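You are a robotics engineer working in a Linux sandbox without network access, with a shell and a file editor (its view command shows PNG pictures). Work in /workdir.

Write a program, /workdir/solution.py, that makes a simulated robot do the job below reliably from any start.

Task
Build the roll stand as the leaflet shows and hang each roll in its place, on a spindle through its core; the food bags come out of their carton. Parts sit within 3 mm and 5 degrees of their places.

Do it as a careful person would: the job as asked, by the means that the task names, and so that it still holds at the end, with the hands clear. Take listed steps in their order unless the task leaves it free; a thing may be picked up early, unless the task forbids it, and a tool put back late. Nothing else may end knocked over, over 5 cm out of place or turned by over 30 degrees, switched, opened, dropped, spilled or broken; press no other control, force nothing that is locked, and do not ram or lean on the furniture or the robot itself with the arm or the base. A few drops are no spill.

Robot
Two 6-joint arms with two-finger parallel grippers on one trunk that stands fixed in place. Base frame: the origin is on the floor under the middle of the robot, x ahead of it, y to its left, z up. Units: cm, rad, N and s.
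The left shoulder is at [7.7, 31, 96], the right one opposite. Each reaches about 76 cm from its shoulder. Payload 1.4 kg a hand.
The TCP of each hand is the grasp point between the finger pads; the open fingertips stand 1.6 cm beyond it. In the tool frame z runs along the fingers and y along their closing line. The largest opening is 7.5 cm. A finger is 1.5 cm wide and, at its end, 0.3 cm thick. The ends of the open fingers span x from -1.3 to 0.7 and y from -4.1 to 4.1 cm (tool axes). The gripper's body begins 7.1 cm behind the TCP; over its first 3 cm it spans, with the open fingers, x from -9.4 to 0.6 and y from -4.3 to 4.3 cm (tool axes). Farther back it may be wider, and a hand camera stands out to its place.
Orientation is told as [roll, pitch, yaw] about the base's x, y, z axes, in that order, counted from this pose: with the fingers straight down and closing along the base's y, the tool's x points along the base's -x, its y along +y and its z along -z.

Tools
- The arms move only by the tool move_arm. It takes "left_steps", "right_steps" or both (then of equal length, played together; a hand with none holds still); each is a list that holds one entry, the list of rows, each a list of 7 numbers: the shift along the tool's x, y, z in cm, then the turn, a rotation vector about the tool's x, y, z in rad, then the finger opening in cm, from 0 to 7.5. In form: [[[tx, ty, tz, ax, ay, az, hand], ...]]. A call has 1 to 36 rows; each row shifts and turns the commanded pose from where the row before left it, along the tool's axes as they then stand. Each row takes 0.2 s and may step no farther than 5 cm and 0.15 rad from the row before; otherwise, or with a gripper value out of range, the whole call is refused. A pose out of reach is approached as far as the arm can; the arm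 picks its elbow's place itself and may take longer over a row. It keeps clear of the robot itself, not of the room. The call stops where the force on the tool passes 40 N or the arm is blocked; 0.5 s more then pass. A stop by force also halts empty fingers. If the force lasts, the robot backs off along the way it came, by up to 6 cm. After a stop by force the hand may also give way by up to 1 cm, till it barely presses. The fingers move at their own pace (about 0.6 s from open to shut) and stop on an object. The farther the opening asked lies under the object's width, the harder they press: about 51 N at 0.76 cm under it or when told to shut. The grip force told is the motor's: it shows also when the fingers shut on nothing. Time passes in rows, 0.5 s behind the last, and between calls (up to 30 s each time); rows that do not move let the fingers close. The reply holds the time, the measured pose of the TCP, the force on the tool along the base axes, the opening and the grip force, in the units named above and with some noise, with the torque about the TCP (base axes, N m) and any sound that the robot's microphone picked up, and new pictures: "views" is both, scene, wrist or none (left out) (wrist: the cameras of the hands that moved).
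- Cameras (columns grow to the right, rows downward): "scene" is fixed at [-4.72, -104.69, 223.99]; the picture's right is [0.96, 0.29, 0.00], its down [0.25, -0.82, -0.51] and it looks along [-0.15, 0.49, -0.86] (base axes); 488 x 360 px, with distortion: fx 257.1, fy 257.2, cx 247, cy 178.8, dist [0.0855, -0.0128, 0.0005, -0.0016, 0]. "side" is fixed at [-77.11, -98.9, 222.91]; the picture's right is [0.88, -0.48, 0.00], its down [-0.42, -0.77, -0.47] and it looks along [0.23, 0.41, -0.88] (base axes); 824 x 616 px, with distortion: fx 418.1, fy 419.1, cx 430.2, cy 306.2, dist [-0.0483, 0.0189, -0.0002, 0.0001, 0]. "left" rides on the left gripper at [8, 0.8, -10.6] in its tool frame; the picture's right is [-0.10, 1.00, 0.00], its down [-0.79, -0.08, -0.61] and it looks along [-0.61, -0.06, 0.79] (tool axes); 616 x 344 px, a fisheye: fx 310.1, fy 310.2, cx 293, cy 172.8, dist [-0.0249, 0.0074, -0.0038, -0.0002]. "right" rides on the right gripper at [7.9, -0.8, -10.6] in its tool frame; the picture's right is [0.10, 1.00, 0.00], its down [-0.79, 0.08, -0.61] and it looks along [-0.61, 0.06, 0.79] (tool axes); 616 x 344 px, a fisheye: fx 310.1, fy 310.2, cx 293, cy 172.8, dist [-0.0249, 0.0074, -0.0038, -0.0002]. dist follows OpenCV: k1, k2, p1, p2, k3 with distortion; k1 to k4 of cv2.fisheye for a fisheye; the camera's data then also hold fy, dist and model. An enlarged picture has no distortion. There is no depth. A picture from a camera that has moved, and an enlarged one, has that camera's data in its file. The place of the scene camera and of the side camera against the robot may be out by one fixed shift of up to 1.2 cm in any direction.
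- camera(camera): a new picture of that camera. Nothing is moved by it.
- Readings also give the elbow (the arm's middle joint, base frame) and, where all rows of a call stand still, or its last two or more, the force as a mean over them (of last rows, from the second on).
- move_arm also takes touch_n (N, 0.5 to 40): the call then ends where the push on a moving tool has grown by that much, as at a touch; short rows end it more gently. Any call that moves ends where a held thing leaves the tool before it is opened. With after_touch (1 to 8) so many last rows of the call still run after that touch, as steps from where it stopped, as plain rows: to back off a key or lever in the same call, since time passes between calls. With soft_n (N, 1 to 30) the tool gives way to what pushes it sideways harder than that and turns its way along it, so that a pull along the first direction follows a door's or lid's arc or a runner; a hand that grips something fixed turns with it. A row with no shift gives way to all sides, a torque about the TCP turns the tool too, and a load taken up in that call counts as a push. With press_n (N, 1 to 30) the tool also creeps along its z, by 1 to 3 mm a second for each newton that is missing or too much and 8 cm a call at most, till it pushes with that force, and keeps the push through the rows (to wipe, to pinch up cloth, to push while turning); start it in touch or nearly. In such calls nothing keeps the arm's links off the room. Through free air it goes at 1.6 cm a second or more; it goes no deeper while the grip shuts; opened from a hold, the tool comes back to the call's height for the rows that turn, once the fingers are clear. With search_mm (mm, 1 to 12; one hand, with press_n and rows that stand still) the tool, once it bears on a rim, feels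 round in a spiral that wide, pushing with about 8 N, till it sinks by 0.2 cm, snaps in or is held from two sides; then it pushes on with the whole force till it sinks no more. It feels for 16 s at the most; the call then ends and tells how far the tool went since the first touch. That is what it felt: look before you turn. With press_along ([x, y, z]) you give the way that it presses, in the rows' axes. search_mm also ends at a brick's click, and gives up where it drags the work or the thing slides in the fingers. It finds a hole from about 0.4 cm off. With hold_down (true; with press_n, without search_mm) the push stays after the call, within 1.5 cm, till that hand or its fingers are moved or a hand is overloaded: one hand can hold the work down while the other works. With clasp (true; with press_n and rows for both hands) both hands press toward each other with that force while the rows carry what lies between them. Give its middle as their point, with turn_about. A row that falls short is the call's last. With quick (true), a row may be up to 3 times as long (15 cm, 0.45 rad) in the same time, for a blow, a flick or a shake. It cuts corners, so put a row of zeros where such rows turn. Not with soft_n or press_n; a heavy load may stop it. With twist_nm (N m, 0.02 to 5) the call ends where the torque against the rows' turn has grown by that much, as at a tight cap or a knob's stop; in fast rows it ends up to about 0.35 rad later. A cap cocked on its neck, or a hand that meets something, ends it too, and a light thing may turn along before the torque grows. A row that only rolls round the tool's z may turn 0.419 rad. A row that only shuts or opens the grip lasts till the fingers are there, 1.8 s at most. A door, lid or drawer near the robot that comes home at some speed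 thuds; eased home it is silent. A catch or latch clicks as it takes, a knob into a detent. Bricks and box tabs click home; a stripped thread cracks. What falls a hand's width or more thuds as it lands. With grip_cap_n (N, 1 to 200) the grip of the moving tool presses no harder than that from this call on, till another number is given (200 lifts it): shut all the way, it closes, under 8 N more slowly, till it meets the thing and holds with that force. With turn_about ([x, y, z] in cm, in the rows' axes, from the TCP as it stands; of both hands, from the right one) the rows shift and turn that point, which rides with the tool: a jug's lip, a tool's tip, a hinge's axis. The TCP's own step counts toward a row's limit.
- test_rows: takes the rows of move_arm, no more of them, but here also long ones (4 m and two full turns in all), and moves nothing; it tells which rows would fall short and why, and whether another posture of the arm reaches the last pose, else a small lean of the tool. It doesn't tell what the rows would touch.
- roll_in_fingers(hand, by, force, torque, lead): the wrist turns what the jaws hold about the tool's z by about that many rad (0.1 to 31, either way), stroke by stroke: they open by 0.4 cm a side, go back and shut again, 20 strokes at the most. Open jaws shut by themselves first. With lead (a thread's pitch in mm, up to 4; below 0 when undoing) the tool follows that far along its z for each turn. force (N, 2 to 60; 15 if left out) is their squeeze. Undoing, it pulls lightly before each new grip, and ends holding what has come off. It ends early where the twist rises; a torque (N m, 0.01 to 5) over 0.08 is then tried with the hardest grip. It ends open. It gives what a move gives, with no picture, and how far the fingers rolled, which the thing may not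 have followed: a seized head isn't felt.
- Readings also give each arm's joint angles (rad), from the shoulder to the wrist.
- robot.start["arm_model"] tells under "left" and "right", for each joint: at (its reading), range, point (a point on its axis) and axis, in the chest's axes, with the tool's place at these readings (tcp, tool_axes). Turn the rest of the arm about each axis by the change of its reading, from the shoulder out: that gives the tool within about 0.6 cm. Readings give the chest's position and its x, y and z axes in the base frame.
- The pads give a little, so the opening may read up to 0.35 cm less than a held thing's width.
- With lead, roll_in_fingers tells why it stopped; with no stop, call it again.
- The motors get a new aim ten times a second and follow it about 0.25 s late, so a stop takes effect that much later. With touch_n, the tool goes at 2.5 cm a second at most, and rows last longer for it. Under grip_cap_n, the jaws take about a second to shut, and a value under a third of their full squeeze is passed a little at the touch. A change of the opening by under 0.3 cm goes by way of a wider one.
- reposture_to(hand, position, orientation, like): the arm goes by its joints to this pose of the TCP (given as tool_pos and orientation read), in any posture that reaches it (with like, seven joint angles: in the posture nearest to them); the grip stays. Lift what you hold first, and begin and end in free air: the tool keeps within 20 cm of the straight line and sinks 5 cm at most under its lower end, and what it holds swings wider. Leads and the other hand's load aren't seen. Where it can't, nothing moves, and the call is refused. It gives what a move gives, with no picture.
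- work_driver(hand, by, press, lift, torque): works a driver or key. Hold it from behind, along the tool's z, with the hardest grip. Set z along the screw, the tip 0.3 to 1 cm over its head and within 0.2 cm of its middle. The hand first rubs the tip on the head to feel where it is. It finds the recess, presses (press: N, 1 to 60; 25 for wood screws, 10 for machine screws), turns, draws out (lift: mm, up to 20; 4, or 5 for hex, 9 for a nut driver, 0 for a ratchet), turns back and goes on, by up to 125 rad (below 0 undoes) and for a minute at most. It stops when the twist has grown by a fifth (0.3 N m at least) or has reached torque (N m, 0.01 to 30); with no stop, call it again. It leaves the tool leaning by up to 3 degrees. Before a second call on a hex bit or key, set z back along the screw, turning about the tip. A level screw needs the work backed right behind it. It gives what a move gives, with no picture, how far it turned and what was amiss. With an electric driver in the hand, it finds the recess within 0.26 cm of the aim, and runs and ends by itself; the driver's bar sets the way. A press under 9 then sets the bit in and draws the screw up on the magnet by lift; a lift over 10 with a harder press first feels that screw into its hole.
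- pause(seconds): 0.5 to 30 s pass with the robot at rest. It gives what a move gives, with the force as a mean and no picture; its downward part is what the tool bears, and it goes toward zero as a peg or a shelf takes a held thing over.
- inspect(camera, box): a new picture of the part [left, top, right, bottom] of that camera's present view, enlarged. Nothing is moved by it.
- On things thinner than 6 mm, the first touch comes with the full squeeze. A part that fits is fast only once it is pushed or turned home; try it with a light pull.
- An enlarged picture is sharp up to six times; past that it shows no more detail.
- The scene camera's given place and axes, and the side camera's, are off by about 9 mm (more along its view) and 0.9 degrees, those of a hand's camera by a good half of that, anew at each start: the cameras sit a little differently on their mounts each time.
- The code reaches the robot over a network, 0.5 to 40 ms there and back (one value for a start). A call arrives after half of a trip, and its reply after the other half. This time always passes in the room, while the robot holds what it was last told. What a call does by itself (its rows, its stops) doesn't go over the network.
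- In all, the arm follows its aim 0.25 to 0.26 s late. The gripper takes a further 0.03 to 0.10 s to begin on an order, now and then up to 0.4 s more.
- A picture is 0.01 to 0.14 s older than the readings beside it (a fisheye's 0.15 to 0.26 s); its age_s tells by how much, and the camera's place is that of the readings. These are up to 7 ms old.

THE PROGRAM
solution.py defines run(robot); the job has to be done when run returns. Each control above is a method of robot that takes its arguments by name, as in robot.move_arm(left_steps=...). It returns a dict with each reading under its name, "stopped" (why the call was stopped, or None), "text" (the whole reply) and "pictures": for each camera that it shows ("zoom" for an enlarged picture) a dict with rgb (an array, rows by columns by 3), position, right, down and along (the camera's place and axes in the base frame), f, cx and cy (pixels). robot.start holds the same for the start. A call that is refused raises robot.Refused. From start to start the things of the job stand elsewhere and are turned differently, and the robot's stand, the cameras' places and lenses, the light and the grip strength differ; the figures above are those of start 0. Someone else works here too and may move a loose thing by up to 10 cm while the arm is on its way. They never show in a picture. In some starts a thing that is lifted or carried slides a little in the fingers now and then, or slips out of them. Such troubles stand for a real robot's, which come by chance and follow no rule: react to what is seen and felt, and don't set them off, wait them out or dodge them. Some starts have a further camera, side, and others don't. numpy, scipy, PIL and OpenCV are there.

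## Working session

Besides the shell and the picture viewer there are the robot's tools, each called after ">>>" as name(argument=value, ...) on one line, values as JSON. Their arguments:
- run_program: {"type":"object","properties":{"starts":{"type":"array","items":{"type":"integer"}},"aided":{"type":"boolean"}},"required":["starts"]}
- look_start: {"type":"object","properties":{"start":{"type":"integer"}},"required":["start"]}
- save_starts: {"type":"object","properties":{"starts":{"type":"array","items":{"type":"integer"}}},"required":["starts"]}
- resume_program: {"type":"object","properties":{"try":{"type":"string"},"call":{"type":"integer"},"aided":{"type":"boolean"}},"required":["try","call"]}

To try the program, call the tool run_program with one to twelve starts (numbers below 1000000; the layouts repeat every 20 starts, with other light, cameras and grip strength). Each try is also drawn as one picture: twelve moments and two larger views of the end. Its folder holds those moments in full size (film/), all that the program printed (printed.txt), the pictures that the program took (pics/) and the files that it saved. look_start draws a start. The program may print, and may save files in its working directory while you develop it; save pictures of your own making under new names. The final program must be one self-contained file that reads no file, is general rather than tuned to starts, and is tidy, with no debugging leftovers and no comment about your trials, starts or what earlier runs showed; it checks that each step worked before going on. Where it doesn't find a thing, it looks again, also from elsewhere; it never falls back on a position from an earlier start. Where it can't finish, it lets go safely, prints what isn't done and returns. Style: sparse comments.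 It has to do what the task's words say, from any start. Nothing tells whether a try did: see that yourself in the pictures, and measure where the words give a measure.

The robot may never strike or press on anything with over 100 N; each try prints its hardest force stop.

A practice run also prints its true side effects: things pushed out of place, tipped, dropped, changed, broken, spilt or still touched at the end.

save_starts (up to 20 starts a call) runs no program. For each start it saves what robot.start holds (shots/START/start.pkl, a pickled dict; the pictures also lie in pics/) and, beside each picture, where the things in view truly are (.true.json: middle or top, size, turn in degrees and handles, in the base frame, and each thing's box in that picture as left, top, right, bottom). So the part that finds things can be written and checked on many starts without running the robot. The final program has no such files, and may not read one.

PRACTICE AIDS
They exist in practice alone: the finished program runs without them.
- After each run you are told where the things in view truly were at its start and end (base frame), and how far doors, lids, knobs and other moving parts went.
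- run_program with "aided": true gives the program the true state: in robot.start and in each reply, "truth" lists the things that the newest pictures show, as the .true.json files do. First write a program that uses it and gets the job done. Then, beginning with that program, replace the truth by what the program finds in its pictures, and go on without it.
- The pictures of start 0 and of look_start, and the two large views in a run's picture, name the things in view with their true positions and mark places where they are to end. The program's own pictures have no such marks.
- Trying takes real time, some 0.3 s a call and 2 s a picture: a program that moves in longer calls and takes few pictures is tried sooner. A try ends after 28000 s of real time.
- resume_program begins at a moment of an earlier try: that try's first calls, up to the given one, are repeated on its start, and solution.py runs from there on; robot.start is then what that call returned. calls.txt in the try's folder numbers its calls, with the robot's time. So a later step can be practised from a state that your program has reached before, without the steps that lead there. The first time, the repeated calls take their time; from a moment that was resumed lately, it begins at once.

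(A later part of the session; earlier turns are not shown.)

>>> run_program(starts=[312,313,314,315,316,317,318,319,320,321,322,323])

```text
start 312: the program ran to its end; ended at 1084 s after 515 calls; force stops 0; side effects: none; picture: runs/034_start312/film.png
truly, at the start (base frame, cm): roll stand base middle [46.3, 11.6, 76.1], turned -92.0 degrees; slotted side panel middle [47.5, 54.0, 80.9], turned -2.0 degrees; notched tie rail middle [47.3, 46.4, 77.1], turned -2.0 degrees; slotted side panel middle [47.4, 50.2, 80.9], turned -2.0 degrees; notched tie rail middle [47.2, 42.6, 77.1], turned -2.0 degrees; roll spindle middle [47.1, 39.3, 76.5], turned -2.0 degrees; white food bag roll middle [39.7, -29.0, 77.0], turned -2.0 degrees; roll spindle middle [47.0, 36.0, 76.5], turned -2.0 degrees; blue cling film roll middle [45.6, -14.5, 76.5], turned -2.0 degrees; roll spindle middle [46.9, 32.7, 76.5], turned -2.0 degrees; brown baking paper roll middle [45.8, -7.2, 76.9], turned -2.0 degrees; roll spindle middle [46.8, 29.4, 76.5], turned -2.0 degrees; silver foil roll middle [52.7, -22.4, 76.5], turned 178.0 degrees; opened carton middle [45.4, -29.1, 78.3], turned -92.0 degrees; green parts board middle [56.8, 11.3, 75.1], turned -92.0 degrees
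truly, at the end (base frame, cm): roll stand base middle [46.3, 11.6, 76.1], turned -92.0 degrees; slotted side panel middle [46.6, 22.7, 82.4], turned -2.0 degrees; notched tie rail middle [34.0, 11.9, 80.9], turned -92.0 degrees; slotted side panel middle [45.9, 0.4, 82.4], turned -2.0 degrees; notched tie rail middle [58.4, 11.2, 86.3], turned -92.0 degrees; roll spindle middle [43.4, 11.6, 83.0], turned -92.0 degrees; white food bag roll middle [37.8, 11.8, 81.0], turned 88.0 degrees; roll spindle middle [49.0, 11.6, 84.2], turned -92.0 degrees; blue cling film roll middle [43.4, 11.5, 82.3], turned 88.0 degrees; roll spindle middle [54.7, 11.4, 85.4], turned -92.0 degrees; brown baking paper roll middle [49.0, 11.4, 83.5], turned 88.0 degrees; roll spindle middle [37.8, 11.8, 81.7], turned -92.0 degrees; silver foil roll middle [54.7, 11.4, 84.8], turned -91.0 degrees; opened carton middle [45.5, -29.3, 78.3], turned -92.0 degrees
The stand is built and the rolls hang.

start 313: the program ran to its end; ended at 982 s after 439 calls; force stops 0; side effects: none; picture: runs/034_start313/film.png
truly, at the start (base frame, cm): roll stand base middle [52.1, 2.4, 76.1], turned -88.0 degrees; slotted side panel middle [50.3, 44.9, 80.9], turned 2.0 degrees; notched tie rail middle [50.6, 37.3, 77.1], turned 2.0 degrees; slotted side panel middle [50.5, 41.1, 80.9], turned 2.0 degrees; notched tie rail middle [50.8, 33.5, 77.1], turned 2.0 degrees; roll spindle middle [50.9, 30.2, 76.5], turned 2.0 degrees; white food bag roll middle [46.2, -49.8, 75.5], turned 175.0 degrees; roll spindle middle [51.1, 26.9, 76.5], turned 2.0 degrees; blue cling film roll middle [53.2, -23.6, 76.5], turned 2.0 degrees; roll spindle middle [51.2, 23.6, 76.5], turned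 2.0 degrees; brown baking paper roll middle [52.9, -16.3, 76.9], turned 2.0 degrees; roll spindle middle [51.3, 20.3, 76.5], turned 2.0 degrees; silver foil roll middle [53.5, -30.9, 76.5], turned 2.0 degrees; opened carton middle [54.0, -38.2, 78.3], turned -88.0 degrees; green parts board middle [62.6, 2.9, 75.1], turned -88.0 degrees
truly, at the end (base frame, cm): roll stand base middle [52.1, 2.4, 76.1], turned -88.0 degrees; slotted side panel middle [51.5, 13.6, 82.4], turned 2.0 degrees; notched tie rail middle [39.8, 2.0, 80.9], turned -88.0 degrees; slotted side panel middle [52.5, -8.8, 82.4], turned 2.0 degrees; notched tie rail middle [64.2, 2.9, 86.3], turned -88.0 degrees; roll spindle middle [49.1, 2.4, 83.0], turned -87.0 degrees; white food bag roll middle [43.6, 2.1, 81.0], turned -88.0 degrees; roll spindle middle [54.8, 2.6, 84.2], turned -88.0 degrees; blue cling film roll middle [49.1, 2.1, 82.3], turned 93.0 degrees; roll spindle middle [60.3, 2.8, 85.4], turned -88.0 degrees; brown baking paper roll middle [54.9, 2.6, 83.5], turned 92.0 degrees; roll spindle middle [43.5, 2.0, 81.7], turned -88.0 degrees; silver foil roll middle [60.4, 2.6, 84.8], turned 93.0 degrees; opened carton middle [54.0, -38.2, 78.3], turned -88.0 degrees
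Setback: the brown is not where it was.
The stand is built and the rolls hang.

start 314: the program ran to its end; ended at 1037 s after 476 calls; force stops 0; side effects: none; picture: runs/034_start314/film.png
truly, at the start (base frame, cm): roll stand base middle [43.6, -4.6, 76.1], turned 88.0 degrees; slotted side panel middle [47.1, 37.2, 80.9], turned -1.0 degrees; notched tie rail middle [47.0, 29.6, 77.1], turned -1.0 degrees; slotted side panel middle [47.0, 33.4, 80.9], turned -1.0 degrees; notched tie rail middle [47.0, 25.8, 77.1], turned -1.0 degrees; roll spindle middle [46.9, 22.5, 76.5], turned -1.0 degrees; white food bag roll middle [40.8, -45.9, 77.0], turned -1.0 degrees; roll spindle middle [46.9, 19.2, 76.5], turned -1.0 degrees; blue cling film roll middle [46.4, -31.4, 76.5], turned -1.0 degrees; roll spindle middle [46.9, 15.9, 76.5], turned -1.0 degrees; brown baking paper roll middle [46.5, -24.1, 76.9], turned -1.0 degrees; roll spindle middle [46.8, 12.6, 76.5], turned -1.0 degrees; silver foil roll middle [42.1, -38.6, 76.5], turned 180.0 degrees; green parts board middle [57.2, -5.4, 75.1], turned -91.0 degrees; opened carton middle [46.5, -46.0, 78.3], turned -91.0 degrees
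truly, at the end (base frame, cm): roll stand base middle [43.6, -4.6, 76.1], turned 88.0 degrees; slotted side panel middle [43.8, 6.6, 82.4], turned -2.0 degrees; notched tie rail middle [55.8, -4.9, 86.3], turned -91.0 degrees; slotted side panel middle [43.2, -15.8, 82.4], turned -2.0 degrees; notched tie rail middle [31.3, -4.3, 80.9], turned -92.0 degrees; roll spindle middle [40.7, -4.6, 83.0], turned -92.0 degrees; white food bag roll middle [35.1, -4.3, 81.0], turned 88.0 degrees; roll spindle middle [46.4, -4.8, 84.2], turned -92.0 degrees; blue cling film roll middle [40.7, -4.7, 82.3], turned 88.0 degrees; roll spindle middle [51.9, -4.8, 85.4], turned -91.0 degrees; brown baking paper roll middle [46.4, -4.7, 83.5], turned 88.0 degrees; roll spindle middle [35.2, -4.4, 81.7], turned -92.0 degrees; silver foil roll middle [51.9, -4.8, 84.7], turned -91.0 degrees; opened carton middle [46.5, -45.8, 78.3], turned -91.0 degrees
The stand is built and the rolls hang.

start 315: the program ran to its end; ended at 1192 s after 524 calls; force stops 0; side effects: none; picture: runs/034_start315/film.png
truly, at the start (base frame, cm): roll stand base middle [46.9, -5.8, 76.1], turned -176.0 degrees; slotted side panel middle [48.7, 35.9, 80.9], turned 3.0 degrees; notched tie rail middle [49.0, 28.3, 77.1], turned 3.0 degrees; slotted side panel middle [48.9, 32.1, 80.9], turned 3.0 degrees; notched tie rail middle [49.2, 24.6, 77.1], turned 3.0 degrees; roll spindle middle [49.4, 21.2, 76.5], turned 3.0 degrees; white food bag roll middle [46.9, -47.4, 77.0], turned 3.0 degrees; roll spindle middle [56.2, 45.5, 74.1], turned 165.0 degrees; blue cling film roll middle [51.8, -32.6, 76.5], turned 3.0 degrees; roll spindle middle [49.7, 14.6, 76.5], turned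 3.0 degrees; brown baking paper roll middle [51.4, -25.3, 76.9], turned 3.0 degrees; roll spindle middle [49.8, 11.3, 76.5], turned 3.0 degrees; silver foil roll middle [52.1, -39.9, 76.5], turned 3.0 degrees
truly, at the end (base frame, cm): roll stand base middle [46.9, -5.8, 76.1], turned -176.0 degrees; slotted side panel middle [58.1, -5.0, 82.4], turned -86.0 degrees; notched tie rail middle [46.0, 6.4, 80.9], turned 4.0 degrees; slotted side panel middle [35.7, -6.6, 82.4], turned -86.0 degrees; notched tie rail middle [47.7, -18.0, 86.3], turned -176.0 degrees; roll spindle middle [47.0, -8.6, 84.2], turned -176.0 degrees; white food bag roll middle [46.3, 2.7, 81.1], turned 4.0 degrees; roll spindle middle [46.2, 2.5, 81.7], turned 4.0 degrees; blue cling film roll middle [46.4, -3.1, 82.2], turned 4.0 degrees; roll spindle middle [47.4, -14.2, 85.4], turned -176.0 degrees; brown baking paper roll middle [47.0, -8.4, 83.5], turned 4.0 degrees; roll spindle middle [46.7, -3.1, 83.0], turned -176.0 degrees; silver foil roll middle [47.4, -14.2, 84.7], turned 4.0 degrees; opened carton middle [52.7, -47.2, 78.3], turned -87.0 degrees
Setback: the spindle slipped out of the left hand.
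Setback: the brown does not show over its place.
Setback: the brown does not show over its place.
Setback: the brown does not show over its place.
The stand is built and the rolls hang.

start 316: the program ran to its end; ended at 1105 s after 519 calls; force stops 0; side effects: none; picture: runs/034_start316/film.png
truly, at the start (base frame, cm): roll stand base middle [45.0, -2.5, 76.1], turned -90.0 degrees; slotted side panel middle [45.3, 40.0, 80.9], turned 0.0 degrees; notched tie rail middle [45.2, 32.4, 77.1], turned 0.0 degrees; slotted side panel middle [45.2, 36.2, 80.9], turned 0.0 degrees; notched tie rail middle [45.2, 28.6, 77.1], turned 0.0 degrees; roll spindle middle [45.2, 25.3, 76.5], turned 0.0 degrees; white food bag roll middle [39.2, -43.2, 77.0], turned 0.0 degrees; roll spindle middle [45.1, 22.0, 76.5], turned 0.0 degrees; blue cling film roll middle [41.8, -33.4, 76.5], turned -16.0 degrees; roll spindle middle [45.1, 18.7, 76.5], turned 0.0 degrees; brown baking paper roll middle [44.8, -21.3, 76.9], turned 0.0 degrees; roll spindle middle [45.1, 15.4, 76.5], turned 0.0 degrees; silver foil roll middle [40.4, -54.1, 75.3], turned 170.0 degrees; opened carton middle [44.9, -43.2, 78.3], turned -90.0 degrees; green parts board middle [55.5, -2.6, 75.1], turned -90.0 degrees
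truly, at the end (base frame, cm): roll stand base middle [45.0, -2.5, 76.1], turned -90.0 degrees; slotted side panel middle [45.1, 8.7, 82.4], turned 0.0 degrees; notched tie rail middle [57.2, -2.6, 86.3], turned -91.0 degrees; slotted side panel middle [44.9, -13.7, 82.4], turned 0.0 degrees; notched tie rail middle [32.8, -2.5, 80.9], turned -91.0 degrees; roll spindle middle [42.3, -2.4, 83.0], turned -91.0 degrees; white food bag roll middle [36.6, -2.5, 81.0], turned 89.0 degrees; roll spindle middle [47.8, -2.5, 84.2], turned -91.0 degrees; blue cling film roll middle [42.3, -2.6, 82.3], turned 90.0 degrees; roll spindle middle [53.4, -2.6, 85.4], turned -91.0 degrees; brown baking paper roll middle [47.9, -2.6, 83.5], turned 90.0 degrees; roll spindle middle [36.6, -2.5, 81.7], turned -91.0 degrees; silver foil roll middle [53.3, -2.5, 84.8], turned -91.0 degrees; opened carton middle [44.7, -43.2, 78.3], turned -90.0 degrees
Setback: the brown slipped out of the right hand.
The stand is built and the rolls hang.

start 317: the program ran to its end; ended at 954 s after 434 calls; force stops 0; side effects: none; picture: runs/034_start317/film.png
truly, at the start (base frame, cm): roll stand base middle [54.0, 0.2, 76.1], turned -90.0 degrees; slotted side panel middle [54.0, 42.7, 80.9], turned 0.0 degrees; notched tie rail middle [54.0, 35.1, 77.1], turned 0.0 degrees; slotted side panel middle [54.0, 38.9, 80.9], turned 0.0 degrees; notched tie rail middle [54.0, 31.3, 77.1], turned 0.0 degrees; roll spindle middle [54.0, 28.0, 76.5], turned 0.0 degrees; white food bag roll middle [55.0, -47.7, 75.5], turned -175.0 degrees; roll spindle middle [54.0, 24.7, 76.5], turned 0.0 degrees; blue cling film roll middle [60.4, -26.2, 76.5], turned -180.0 degrees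; roll spindle middle [54.0, 21.4, 76.5], turned 0.0 degrees; brown baking paper roll middle [54.0, -18.6, 76.9], turned 0.0 degrees; roll spindle middle [54.0, 18.1, 76.5], turned 0.0 degrees; silver foil roll middle [47.5, -32.9, 76.5], turned 6.0 degrees; opened carton middle [54.2, -40.5, 78.3], turned -90.0 degrees; green parts board middle [64.5, 0.2, 75.1], turned -90.0 degrees
truly, at the end (base frame, cm): roll stand base middle [54.0, 0.2, 76.1], turned -90.0 degrees; slotted side panel middle [54.1, 11.4, 82.4], turned 0.0 degrees; notched tie rail middle [66.3, 0.2, 86.3], turned -90.0 degrees; slotted side panel middle [54.0, -11.0, 82.4], turned 0.0 degrees; notched tie rail middle [41.9, 0.1, 80.9], turned -90.0 degrees; roll spindle middle [51.2, 0.3, 83.0], turned -90.0 degrees; white food bag roll middle [45.6, 0.2, 81.1], turned -90.0 degrees; roll spindle middle [56.9, 0.3, 84.2], turned -90.0 degrees; blue cling film roll middle [51.3, 0.4, 82.3], turned -89.0 degrees; roll spindle middle [62.5, 0.3, 85.4], turned -90.0 degrees; brown baking paper roll middle [56.7, 0.2, 83.5], turned 90.0 degrees; roll spindle middle [45.7, 0.1, 81.7], turned -90.0 degrees; silver foil roll middle [62.6, 0.2, 84.8], turned 91.0 degrees; opened carton middle [54.2, -40.5, 78.3], turned -90.0 degrees
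The stand is built and the rolls hang.

start 318: the program ran to its end; ended at 1023 s after 451 calls; force stops 0; side effects: none; picture: runs/034_start318/film.png
truly, at the start (base frame, cm): roll stand base middle [51.2, 3.0, 76.1], turned -87.0 degrees; slotted side panel middle [48.8, 45.5, 80.9], turned 3.0 degrees; notched tie rail middle [49.2, 37.9, 77.1], turned 3.0 degrees; slotted side panel middle [49.0, 41.7, 80.9], turned 3.0 degrees; notched tie rail middle [49.4, 34.1, 77.1], turned 3.0 degrees; roll spindle middle [49.6, 30.8, 76.5], turned 3.0 degrees; white food bag roll middle [48.1, -37.9, 77.0], turned 3.0 degrees; roll spindle middle [49.8, 27.5, 76.5], turned 3.0 degrees; blue cling film roll middle [52.7, -23.0, 76.5], turned 3.0 degrees; roll spindle middle [50.0, 24.2, 76.5], turned 3.0 degrees; brown baking paper roll middle [52.3, -15.7, 76.9], turned 3.0 degrees; roll spindle middle [50.2, 20.9, 76.5], turned 3.0 degrees; silver foil roll middle [53.1, -30.3, 76.5], turned 3.0 degrees; opened carton middle [53.8, -37.6, 78.3], turned -87.0 degrees
truly, at the end (base frame, cm): roll stand base middle [51.2, 3.0, 76.1], turned -87.0 degrees; slotted side panel middle [50.5, 14.2, 82.4], turned 3.0 degrees; notched tie rail middle [39.0, 2.3, 80.9], turned -87.0 degrees; slotted side panel middle [51.8, -8.1, 82.4], turned 3.0 degrees; notched tie rail middle [63.3, 3.7, 86.3], turned -87.0 degrees; roll spindle middle [48.4, 2.9, 83.0], turned -87.0 degrees; white food bag roll middle [42.6, 2.6, 81.1], turned 94.0 degrees; roll spindle middle [54.0, 3.3, 84.2], turned -87.0 degrees; blue cling film roll middle [48.4, 3.0, 82.3], turned 94.0 degrees; roll spindle middle [59.5, 3.5, 85.4], turned -87.0 degrees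; brown baking paper roll middle [54.2, 3.2, 83.5], turned 93.0 degrees; roll spindle middle [42.7, 2.6, 81.7], turned -87.0 degrees; silver foil roll middle [59.7, 3.4, 84.8], turned 94.0 degrees; opened carton middle [53.8, -37.6, 78.3], turned -87.0 degrees
Setback: the spindle does not run into the blue roll.
The stand is built and the rolls hang.

start 319: the program ran to its end; ended at 1023 s after 450 calls; force stops 0; side effects: none; picture: runs/034_start319/film.png
truly, at the start (base frame, cm): roll stand base middle [34.0, -4.8, 76.1], turned -90.0 degrees; slotted side panel middle [34.0, 37.7, 80.9], turned 0.0 degrees; notched tie rail middle [34.0, 30.1, 77.1], turned 0.0 degrees; slotted side panel middle [34.0, 33.9, 80.9], turned 0.0 degrees; notched tie rail middle [34.0, 26.3, 77.1], turned 0.0 degrees; roll spindle middle [34.0, 23.0, 76.5], turned 0.0 degrees; white food bag roll middle [19.4, -46.1, 76.7], turned 93.0 degrees; roll spindle middle [34.0, 19.7, 76.5], turned 0.0 degrees; blue cling film roll middle [34.0, -30.9, 76.5], turned 0.0 degrees; roll spindle middle [34.0, 16.4, 76.5], turned 0.0 degrees; brown baking paper roll middle [34.0, -23.6, 76.9], turned 0.0 degrees; roll spindle middle [34.0, 13.1, 76.5], turned 0.0 degrees; silver foil roll middle [33.4, -52.9, 75.3], turned -5.0 degrees; green parts board middle [44.5, -4.8, 75.1], turned -90.0 degrees; opened carton middle [34.2, -45.5, 78.3], turned -90.0 degrees; roll stand leaflet middle [62.4, -26.8, 88.0], turned -90.0 degrees
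truly, at the end (base frame, cm): roll stand base middle [34.0, -4.8, 76.1], turned -90.0 degrees; slotted side panel middle [33.9, 6.4, 82.4], turned 0.0 degrees; notched tie rail middle [21.8, -4.8, 80.9], turned -90.0 degrees; slotted side panel middle [34.0, -16.0, 82.4], turned 0.0 degrees; notched tie rail middle [46.2, -4.8, 86.3], turned -90.0 degrees; roll spindle middle [25.5, -4.9, 81.7], turned 90.0 degrees; white food bag roll middle [25.6, -4.9, 81.0], turned -90.0 degrees; roll spindle middle [36.7, -4.8, 84.2], turned 90.0 degrees; blue cling film roll middle [31.1, -4.8, 82.2], turned 90.0 degrees; roll spindle middle [31.1, -4.9, 83.0], turned 90.0 degrees; brown baking paper roll middle [36.7, -4.8, 83.5], turned 90.0 degrees; roll spindle middle [42.4, -4.7, 85.4], turned 90.0 degrees; silver foil roll middle [42.4, -4.9, 84.7], turned 90.0 degrees; opened carton middle [34.2, -45.5, 78.3], turned -90.0 degrees
The stand is built and the rolls hang.

start 320: the program ran to its end; ended at 1581 s after 730 calls; force stops 1, the hardest at 40 N; side effects: none; picture: runs/034_start320/film.png
truly, at the start (base frame, cm): roll stand base middle [55.5, 0.2, 76.1], turned -90.0 degrees; slotted side panel middle [55.3, 42.7, 80.9], turned 0.0 degrees; notched tie rail middle [55.3, 35.1, 77.1], turned 0.0 degrees; slotted side panel middle [55.3, 38.9, 80.9], turned 0.0 degrees; notched tie rail middle [55.3, 31.3, 77.1], turned 0.0 degrees; roll spindle middle [55.4, 28.0, 76.5], turned 0.0 degrees; white food bag roll middle [50.2, -40.5, 77.0], turned 0.0 degrees; roll spindle middle [55.4, 24.7, 76.5], turned 0.0 degrees; blue cling film roll middle [55.7, -25.9, 76.5], turned 0.0 degrees; roll spindle middle [55.4, 21.4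, 76.5], turned 0.0 degrees; brown baking paper roll middle [55.6, -18.6, 76.9], turned 0.0 degrees; roll spindle middle [55.4, 18.1, 76.5], turned 0.0 degrees; silver foil roll middle [55.7, -33.2, 76.5], turned 0.0 degrees; opened carton middle [56.0, -40.5, 78.3], turned -90.0 degrees; green parts board middle [66.0, 0.3, 75.1], turned -90.0 degrees
truly, at the end (base frame, cm): roll stand base middle [55.5, 0.2, 76.1], turned -90.0 degrees; slotted side panel middle [55.6, 11.4, 82.4], turned 0.0 degrees; notched tie rail middle [67.8, 0.2, 86.3], turned -90.0 degrees; slotted side panel middle [55.5, -11.0, 82.4], turned 0.0 degrees; notched tie rail middle [43.3, 0.1, 80.9], turned -90.0 degrees; roll spindle middle [58.3, 0.2, 84.2], turned -90.0 degrees; white food bag roll middle [47.0, 0.1, 81.1], turned 90.0 degrees; roll spindle middle [52.6, 0.2, 83.0], turned -90.0 degrees; blue cling film roll middle [52.6, 0.0, 82.3], turned 90.0 degrees; roll spindle middle [64.0, 0.2, 85.4], turned -90.0 degrees; brown baking paper roll middle [58.3, 0.2, 83.5], turned 91.0 degrees; roll spindle middle [47.2, 0.1, 81.7], turned -90.0 degrees; silver foil roll middle [64.0, 0.1, 84.7], turned 90.0 degrees; opened carton middle [56.0, -40.5, 78.3], turned -90.0 degrees
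Setback: the silver roll does not sit in its place.
Setback: the fingers did not close on the silver.
Setback: the fingers met something on their way to the silver.
The stand is built and the rolls hang.

start 321: the program ran to its end; ended at 1089 s after 515 calls; force stops 0; side effects: none; picture: runs/034_start321/film.png
truly, at the start (base frame, cm): roll stand base middle [42.8, 6.2, 76.1], turned -87.0 degrees; slotted side panel middle [40.6, 48.6, 80.9], turned 3.0 degrees; notched tie rail middle [41.0, 41.0, 77.1], turned 3.0 degrees; slotted side panel middle [40.8, 44.8, 80.9], turned 3.0 degrees; notched tie rail middle [41.2, 37.2, 77.1], turned 3.0 degrees; roll spindle middle [41.4, 33.9, 76.5], turned 3.0 degrees; white food bag roll middle [39.4, -34.8, 77.0], turned 3.0 degrees; roll spindle middle [41.5, 30.6, 76.5], turned 3.0 degrees; blue cling film roll middle [44.1, -19.9, 76.5], turned 3.0 degrees; roll spindle middle [41.7, 27.3, 76.5], turned 3.0 degrees; brown baking paper roll middle [43.8, -12.6, 76.9], turned 3.0 degrees; roll spindle middle [41.9, 24.0, 76.5], turned 3.0 degrees; silver foil roll middle [39.7, -27.4, 76.5], turned 2.0 degrees; green parts board middle [53.3, 6.7, 75.1], turned -87.0 degrees; opened carton middle [45.1, -34.5, 78.3], turned -87.0 degrees
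truly, at the end (base frame, cm): roll stand base middle [42.8, 6.2, 76.1], turned -87.0 degrees; slotted side panel middle [42.1, 17.4, 82.4], turned 3.0 degrees; notched tie rail middle [30.6, 5.6, 80.9], turned -87.0 degrees; slotted side panel middle [43.4, -5.0, 82.4], turned 3.0 degrees; notched tie rail middle [54.9, 6.8, 86.3], turned -87.0 degrees; roll spindle middle [40.0, 6.1, 83.0], turned -87.0 degrees; white food bag roll middle [34.5, 5.7, 81.1], turned 94.0 degrees; roll spindle middle [45.5, 6.4, 84.2], turned -87.0 degrees; blue cling film roll middle [40.0, 6.1, 82.3], turned 93.0 degrees; roll spindle middle [51.2, 6.6, 85.4], turned -87.0 degrees; brown baking paper roll middle [45.4, 6.2, 83.5], turned 94.0 degrees; roll spindle middle [34.4, 5.8, 81.7], turned -87.0 degrees; silver foil roll middle [51.0, 6.5, 84.8], turned 94.0 degrees; opened carton middle [45.0, -34.4, 78.3], turned -87.0 degrees
The stand is built and the rolls hang.

start 322: the program ran to its end; ended at 1164 s after 547 calls; force stops 0; side effects: none; picture: runs/034_start322/film.png
truly, at the start (base frame, cm): roll stand base middle [46.5, -8.0, 76.1], turned -87.0 degrees; slotted side panel middle [44.1, 34.4, 80.9], turned 3.0 degrees; notched tie rail middle [44.5, 26.8, 77.1], turned 3.0 degrees; slotted side panel middle [44.3, 30.6, 80.9], turned 3.0 degrees; notched tie rail middle [44.7, 23.0, 77.1], turned 3.0 degrees; roll spindle middle [44.9, 19.7, 76.5], turned 3.0 degrees; white food bag roll middle [43.3, -49.0, 77.0], turned 3.0 degrees; roll spindle middle [44.6, 42.5, 74.1], turned 2.0 degrees; blue cling film roll middle [48.0, -34.1, 76.5], turned 3.0 degrees; roll spindle middle [45.3, 13.1, 76.5], turned 3.0 degrees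; brown baking paper roll middle [47.6, -26.8, 76.9], turned 3.0 degrees; roll spindle middle [45.5, 9.8, 76.5], turned 3.0 degrees; silver foil roll middle [48.4, -41.4, 76.5], turned 3.0 degrees; opened carton middle [49.0, -48.7, 78.3], turned -87.0 degrees; green parts board middle [57.0, -7.5, 75.1], turned -87.0 degrees
truly, at the end (base frame, cm): roll stand base middle [46.5, -8.0, 76.1], turned -87.0 degrees; slotted side panel middle [45.9, 3.1, 82.4], turned 3.0 degrees; notched tie rail middle [58.7, -7.4, 86.3], turned -87.0 degrees; slotted side panel middle [47.2, -19.2, 82.4], turned 3.0 degrees; notched tie rail middle [34.4, -8.7, 80.9], turned -87.0 degrees; roll spindle middle [49.3, -7.9, 84.2], turned -87.0 degrees; white food bag roll middle [38.2, -8.4, 81.0], turned 93.0 degrees; roll spindle middle [38.2, -8.4, 81.7], turned -87.0 degrees; blue cling film roll middle [43.7, -8.2, 82.2], turned 93.0 degrees; roll spindle middle [55.0, -7.5, 85.4], turned -87.0 degrees; brown baking paper roll middle [49.2, -7.9, 83.5], turned 93.0 degrees; roll spindle middle [43.7, -8.2, 83.0], turned -87.0 degrees; silver foil roll middle [55.0, -7.7, 84.7], turned 93.0 degrees; opened carton middle [49.0, -48.7, 78.3], turned -87.0 degrees
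Setback: the brown slipped out of the right hand.
Setback: the spindle slipped out of the left hand.
The stand is built and the rolls hang.

start 323: the program ran to its end; ended at 1012 s after 485 calls; force stops 0; side effects: none; picture: runs/034_start323/film.png
truly, at the start (base frame, cm): roll stand base middle [51.7, 2.3, 76.1], turned -88.0 degrees; slotted side panel middle [49.9, 44.8, 80.9], turned 2.0 degrees; notched tie rail middle [50.2, 37.2, 77.1], turned 2.0 degrees; slotted side panel middle [50.1, 41.0, 80.9], turned 2.0 degrees; notched tie rail middle [50.4, 33.4, 77.1], turned 2.0 degrees; roll spindle middle [50.5, 30.1, 76.5], turned 2.0 degrees; white food bag roll middle [48.0, -38.6, 77.0], turned 2.0 degrees; roll spindle middle [50.7, 26.8, 76.5], turned 2.0 degrees; blue cling film roll middle [52.8, -23.7, 76.5], turned 2.0 degrees; roll spindle middle [50.8, 23.5, 76.5], turned 2.0 degrees; brown baking paper roll middle [52.5, -16.4, 76.9], turned 2.0 degrees; roll spindle middle [51.0, 20.2, 76.5], turned 2.0 degrees; silver foil roll middle [53.1, -31.0, 76.5], turned 2.0 degrees; opened carton middle [53.7, -38.3, 78.3], turned -88.0 degrees; green parts board middle [62.2, 2.8, 75.1], turned -88.0 degrees
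truly, at the end (base frame, cm): roll stand base middle [51.7, 2.3, 76.1], turned -88.0 degrees; slotted side panel middle [51.1, 13.5, 82.4], turned 2.0 degrees; notched tie rail middle [39.5, 1.8, 80.9], turned -88.0 degrees; slotted side panel middle [52.2, -8.9, 82.4], turned 2.0 degrees; notched tie rail middle [63.9, 2.9, 86.3], turned -87.0 degrees; roll spindle middle [48.9, 2.3, 83.0], turned -87.0 degrees; white food bag roll middle [43.3, 2.1, 81.1], turned 93.0 degrees; roll spindle middle [54.6, 2.4, 84.2], turned -87.0 degrees; blue cling film roll middle [48.9, 2.3, 82.3], turned 93.0 degrees; roll spindle middle [60.0, 2.8, 85.4], turned -87.0 degrees; brown baking paper roll middle [54.5, 2.4, 83.5], turned 93.0 degrees; roll spindle middle [43.3, 2.1, 81.7], turned -88.0 degrees; silver foil roll middle [60.0, 2.7, 84.7], turned 93.0 degrees; opened carton middle [53.5, -38.3, 78.3], turned -88.0 degrees
The stand is built and the rolls hang.
```

```bash
cd /workdir; cat meas.py; head -c 900 r031.txt; ls runs/034_start320 | head -20; grep -n '"left\|"right\|open(\|log(' solution.py | grep "open(\|log(" | cut -c1-140
```

```text
"""offsets of the true end state; lines: start bx by | panels(2) | rails(2) | spindles(4) | white blue brown silver (x y z each)"""
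import numpy as np,sys
for line in open(sys.argv[1]):
    if not line.strip(): continue
    v=np.array(line.replace('|',' ').split(),float);s=int(v[0]);b=v[1:3];P=v[3:].reshape(-1,3)
    pan,rail,sp,rl=P[:2],P[2:4],P[4:8],P[8:]
    rail=rail[np.argsort(rail[:,2])];sp=sp[np.argsort(sp[:,2])];pan=pan[np.argsort(-pan[:,1])]
    d=rail[1,:2]-rail[0,:2];e=pan[0,:2]-pan[1,:2]
    a=0.5*(np.arctan2(d[1],d[0])+np.arctan2(-e[0],e[1]));R=np.array([[np.cos(a),np.sin(a)],[-np.sin(a),np.cos(a)]])
    f=lambda Q:np.c_[(Q[:,:2]-b)@R.T,Q[:,2]]
    xs=np.array([-8.4,-2.8,2.8,8.4]);zs=np.array([81.8,83.0,84.2,85.4])
    o=[f(pan)-[[0,11.2,82.4],[0,-11.2,82.4]],f(rail)-[[-12.2,0,80.9],[12.2,0,86.3]],f(sp)-np.c_[xs,0*xs,zs],f(rl)-np.c_[xs,0*xs,zs-0.7]]
    print(s,' '.join(f"{n} {np.linalg.norm(x,axis=1).max():.2f}" for n,x in zip(['panel','rail','spindle','roll'],o)),'| roll dx',o[3][:,0].round(2),'dy',o[3][:,1].round(2),'sp dy',o[2][:,1].round(2))
200 55.5 0.2|55.4 11.4 82.4 55.5 -11.0 82.4|67.6 0.2 86.3 43.2 0.1 80.9|52.7 0.2 83.0 58.1 0.2 84.2 63.8 0.3 85.4 47.0 0.2 81.7|46.9 0.1 81.1 52.7 0.2 82.3 58.1 0.2 83.5 63.8 0.0 84.8
201 42.8 6.2|42.1 17.3 82.4 43.4 -5.0 82.4|30.6 5.5 80.9 54.9 6.8 86.3|40.0 5.9 83.0 45.5 6.4 84.2 51.2 6.6 85.4 34.4 5.8 81.7|34.4 5.7 81.1 39.9 6.0 82.3 45.5 6.3 83.5 51.1 6.6 84.7
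202 46.5 -8.0|45.8 3.1 82.4 47.1 -19.2 82.4|34.3 -8.7 80.9 58.6 -7.4 86.3|49.3 -7.9 84.2 38.1 -8.5 81.7 54.9 -7.5 85.4 43.7 -8.2 83.0|38.0 -8.4 81.1 43.8 -8.3 82.2 49.2 -7.9 83.5 54.9 -7.5 84.7
203 51.7 2.3|51.2 13.5 82.4 52.1 -8.9 82.4|39.4 1.8 80.9 63.8 2.8 86.3|48.7 2.3 83.0 54.3 2.5 84.2 60.0 2.6 85.4 43.3 2.1 81.7|43.2 2.0 81.0 48.8 2.3 82.3 54.3 2.5 83.5 60.1 2.8 84.7
204 43.3 -1.3|42.9 9.8 82.4 43.7 -12.5 82.4|31.1 -1.9 80.9 55.5 -0.8 86.3|40.5 -1.4 83.0 46.2 -1.1 84.2 51.6 -0.9 85.4 35.0 -1.6 81.7|35.1 -1.7 81.0 40.5 -1calls.txt
film
film.png
pics
printed.txt
solution.py
424:# log(R/G) and log(B/G) of each colour: its middle, the half-length of its streak and its width.
452:    return np.log((rgb[..., [0, 2]] + 4) / (rgb[..., 1:2] + 4))
470:        return np.log(colour_odds(chroma - tint[:, None], 0, 1.6).sum(-1) + 0.01).sum(1)
684:        return 0.25 * self.weight @ np.log(total / 0.08) - 0.5 * state @ state, state, information
1162:    a, b = np.gradient(np.log(rgb + 20), axis=(1, 0))
1439:            return np.log(worth[k] @ share + 0.02).mean(-1) - toil[k]
1469:        bright = np.dstack([np.log(view.rgb.mean(-1) + 8), view.colours[..., :GREY].sum(-1)])
1517:            odds = np.log(chance + 0.02)
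2318:            merit += np.log(worth.mean(1) + 0.03)
```

```bash
cd /workdir && cat > r034.txt <<'E'
312 46.3 11.6|46.6 22.7 82.4 45.9 0.4 82.4|34.0 11.9 80.9 58.4 11.2 86.3|43.4 11.6 83.0 49.0 11.6 84.2 54.7 11.4 85.4 37.8 11.8 81.7|37.8 11.8 81.0 43.4 11.5 82.3 49.0 11.4 83.5 54.7 11.4 84.8
313 52.1 2.4|51.5 13.6 82.4 52.5 -8.8 82.4|39.8 2.0 80.9 64.2 2.9 86.3|49.1 2.4 83.0 54.8 2.6 84.2 60.3 2.8 85.4 43.5 2.0 81.7|43.6 2.1 81.0 49.1 2.1 82.3 54.9 2.6 83.5 60.4 2.6 84.8
314 43.6 -4.6|43.8 6.6 82.4 43.2 -15.8 82.4|55.8 -4.9 86.3 31.3 -4.3 80.9|40.7 -4.6 83.0 46.4 -4.8 84.2 51.9 -4.8 85.4 35.2 -4.4 81.7|35.1 -4.3 81.0 40.7 -4.7 82.3 46.4 -4.7 83.5 51.9 -4.8 84.7
315 46.9 -5.8|58.1 -5.0 82.4 35.7 -6.6 82.4|46.0 6.4 80.9 47.7 -18.0 86.3|47.0 -8.6 84.2 46.2 2.5 81.7 47.4 -14.2 85.4 46.7 -3.1 83.0|46.3 2.7 81.1 46.4 -3.1 82.2 47.0 -8.4 83.5 47.4 -14.2 84.7
316 45.0 -2.5|45.1 8.7 82.4 44.9 -13.7 82.4|57.2 -2.6 86.3 32.8 -2.5 80.9|42.3 -2.4 83.0 47.8 -2.5 84.2 53.4 -2.6 85.4 36.6 -2.5 81.7|36.6 -2.5 81.0 42.3 -2.6 82.3 47.9 -2.6 83.5 53.3 -2.5 84.8
317 54.0 0.2|54.1 11.4 82.4 54.0 -11.0 82.4|66.3 0.2 86.3 41.9 0.1 80.9|51.2 0.3 83.0 56.9 0.3 84.2 62.5 0.3 85.4 45.7 0.1 81.7|45.6 0.2 81.1 51.3 0.4 82.3 56.7 0.2 83.5 62.6 0.2 84.8
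318 51.2 3.0|50.5 14.2 82.4 51.8 -8.1 82.4|39.0 2.3 80.9 63.3 3.7 86.3|48.4 2.9 83.0 54.0 3.3 84.2 59.5 3.5 85.4 42.7 2.6 81.7|42.6 2.6 81.1 48.4 3.0 82.3 54.2 3.2 83.5 59.7 3.4 84.8
319 34.0 -4.8|33.9 6.4 82.4 34.0 -16.0 82.4|21.8 -4.8 80.9 46.2 -4.8 86.3|25.5 -4.9 81.7 36.7 -4.8 84.2 31.1 -4.9 83.0 42.4 -4.7 85.4|25.6 -4.9 81.0 31.1 -4.8 82.2 36.7 -4.8 83.5 42.4 -4.9 84.7
320 55.5 0.2|55.6 11.4 82.4 55.5 -11.0 82.4|67.8 0.2 86.3 43.3 0.1 80.9|58.3 0.2 84.2 52.6 0.2 83.0 64.0 0.2 85.4 47.2 0.1 81.7|47.0 0.1 81.1 52.6 0.0 82.3 58.3 0.2 83.5 64.0 0.1 84.7
321 42.8 6.2|42.1 17.4 82.4 43.4 -5.0 82.4|30.6 5.6 80.9 54.9 6.8 86.3|40.0 6.1 83.0 45.5 6.4 84.2 51.2 6.6 85.4 34.4 5.8 81.7|34.5 5.7 81.1 40.0 6.1 82.3 45.4 6.2 83.5 51.0 6.5 84.8
322 46.5 -8.0|45.9 3.1 82.4 47.2 -19.2 82.4|58.7 -7.4 86.3 34.4 -8.7 80.9|49.3 -7.9 84.2 38.2 -8.4 81.7 55.0 -7.5 85.4 43.7 -8.2 83.0|38.2 -8.4 81.0 43.7 -8.2 82.2 49.2 -7.9 83.5 55.0 -7.7 84.7
323 51.7 2.3|51.1 13.5 82.4 52.2 -8.9 82.4|39.5 1.8 80.9 63.9 2.9 86.3|48.9 2.3 83.0 54.6 2.4 84.2 60.0 2.8 85.4 43.3 2.1 81.7|43.3 2.1 81.1 48.9 2.3 82.3 54.5 2.4 83.5 60.0 2.7 84.7
E
sed -i 's/d=rail\[1,:2\]-rail\[0,:2\];e=/d=rail[1,:2]-rail[0,:2];pan=pan[np.argsort(-(pan[:,:2]@[-d[1],d[0]]))];e=/' meas.py; python3 meas.py r034.txt; cmp solution.py runs/034_start320/solution.py && echo same
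```

```text
312 panel 0.10 rail 0.12 spindle 0.15 roll 0.21 | roll dx [-0.1 -0.1 -0.1  0. ] dy [-0.06 -0.19 -0.12  0.05] sp dy [-0.06 -0.09  0.08  0.05]
313 panel 0.14 rail 0.15 spindle 0.24 roll 0.27 | roll dx [-0.11 -0.21  0.01 -0.1 ] dy [ 0.05 -0.18  0.09 -0.14] sp dy [-0.05  0.12  0.09  0.07]
314 panel 0.11 rail 0.10 spindle 0.13 roll 0.20 | roll dx [-0.1 -0.1  0.  -0.1] dy [ 0.08 -0.17 -0.03  0.01] sp dy [-0.02 -0.07 -0.13  0.01]
315 panel 0.03 rail 0.07 spindle 0.17 roll 0.33 | roll dx [-0.12  0.07 -0.2   0.01] dy [-0.   -0.31 -0.08 -0.09] sp dy [-0.11 -0.01 -0.1  -0.09]
316 panel 0.03 rail 0.08 spindle 0.13 roll 0.15 | roll dx [ 0.   0.1  0.1 -0.1] dy [-0.05 -0.12 -0.08  0.05] sp dy [-0.05  0.08  0.02 -0.05]
317 panel 0.10 rail 0.14 spindle 0.17 roll 0.22 | roll dx [ 0.   0.1 -0.1  0.2] dy [-0.   0.2  0.   0. ] sp dy [-0.1  0.1  0.1  0.1]
318 panel 0.09 rail 0.08 spindle 0.17 roll 0.23 | roll dx [-0.21  0.    0.21  0.11] dy [ 0.1   0.16  0.03 -0.09] sp dy [0.09 0.06 0.14 0.02]
319 panel 0.08 rail 0.03 spindle 0.16 roll 0.14 | roll dx [-0.  -0.1 -0.1 -0. ] dy [-0.08  0.01 -0.01 -0.12] sp dy [-0.08 -0.09 -0.01  0.08]
320 panel 0.10 rail 0.10 spindle 0.17 roll 0.22 | roll dx [-0.1 -0.1 -0.   0.1] dy [-0.1 -0.2  0.  -0.1] sp dy [-0.1 -0.   0.   0. ]
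321 panel 0.10 rail 0.10 spindle 0.11 roll 0.26 | roll dx [ 0.09 -0.   -0.2  -0.2 ] dy [-0.05  0.05 -0.14 -0.14] sp dy [ 0.05  0.05  0.05 -0.05]
322 panel 0.09 rail 0.08 spindle 0.15 roll 0.20 | roll dx [ 0.09 -0.01 -0.1   0.1 ] dy [ 0.06 -0.04 -0.05 -0.17] sp dy [ 0.06 -0.04 -0.06  0.02]
323 panel 0.07 rail 0.08 spindle 0.22 roll 0.20 | roll dx [-0.    0.    0.   -0.09] dy [ 0.2   0.13 -0.03  0.01] sp dy [ 0.2   0.13 -0.04  0.11]
same
```

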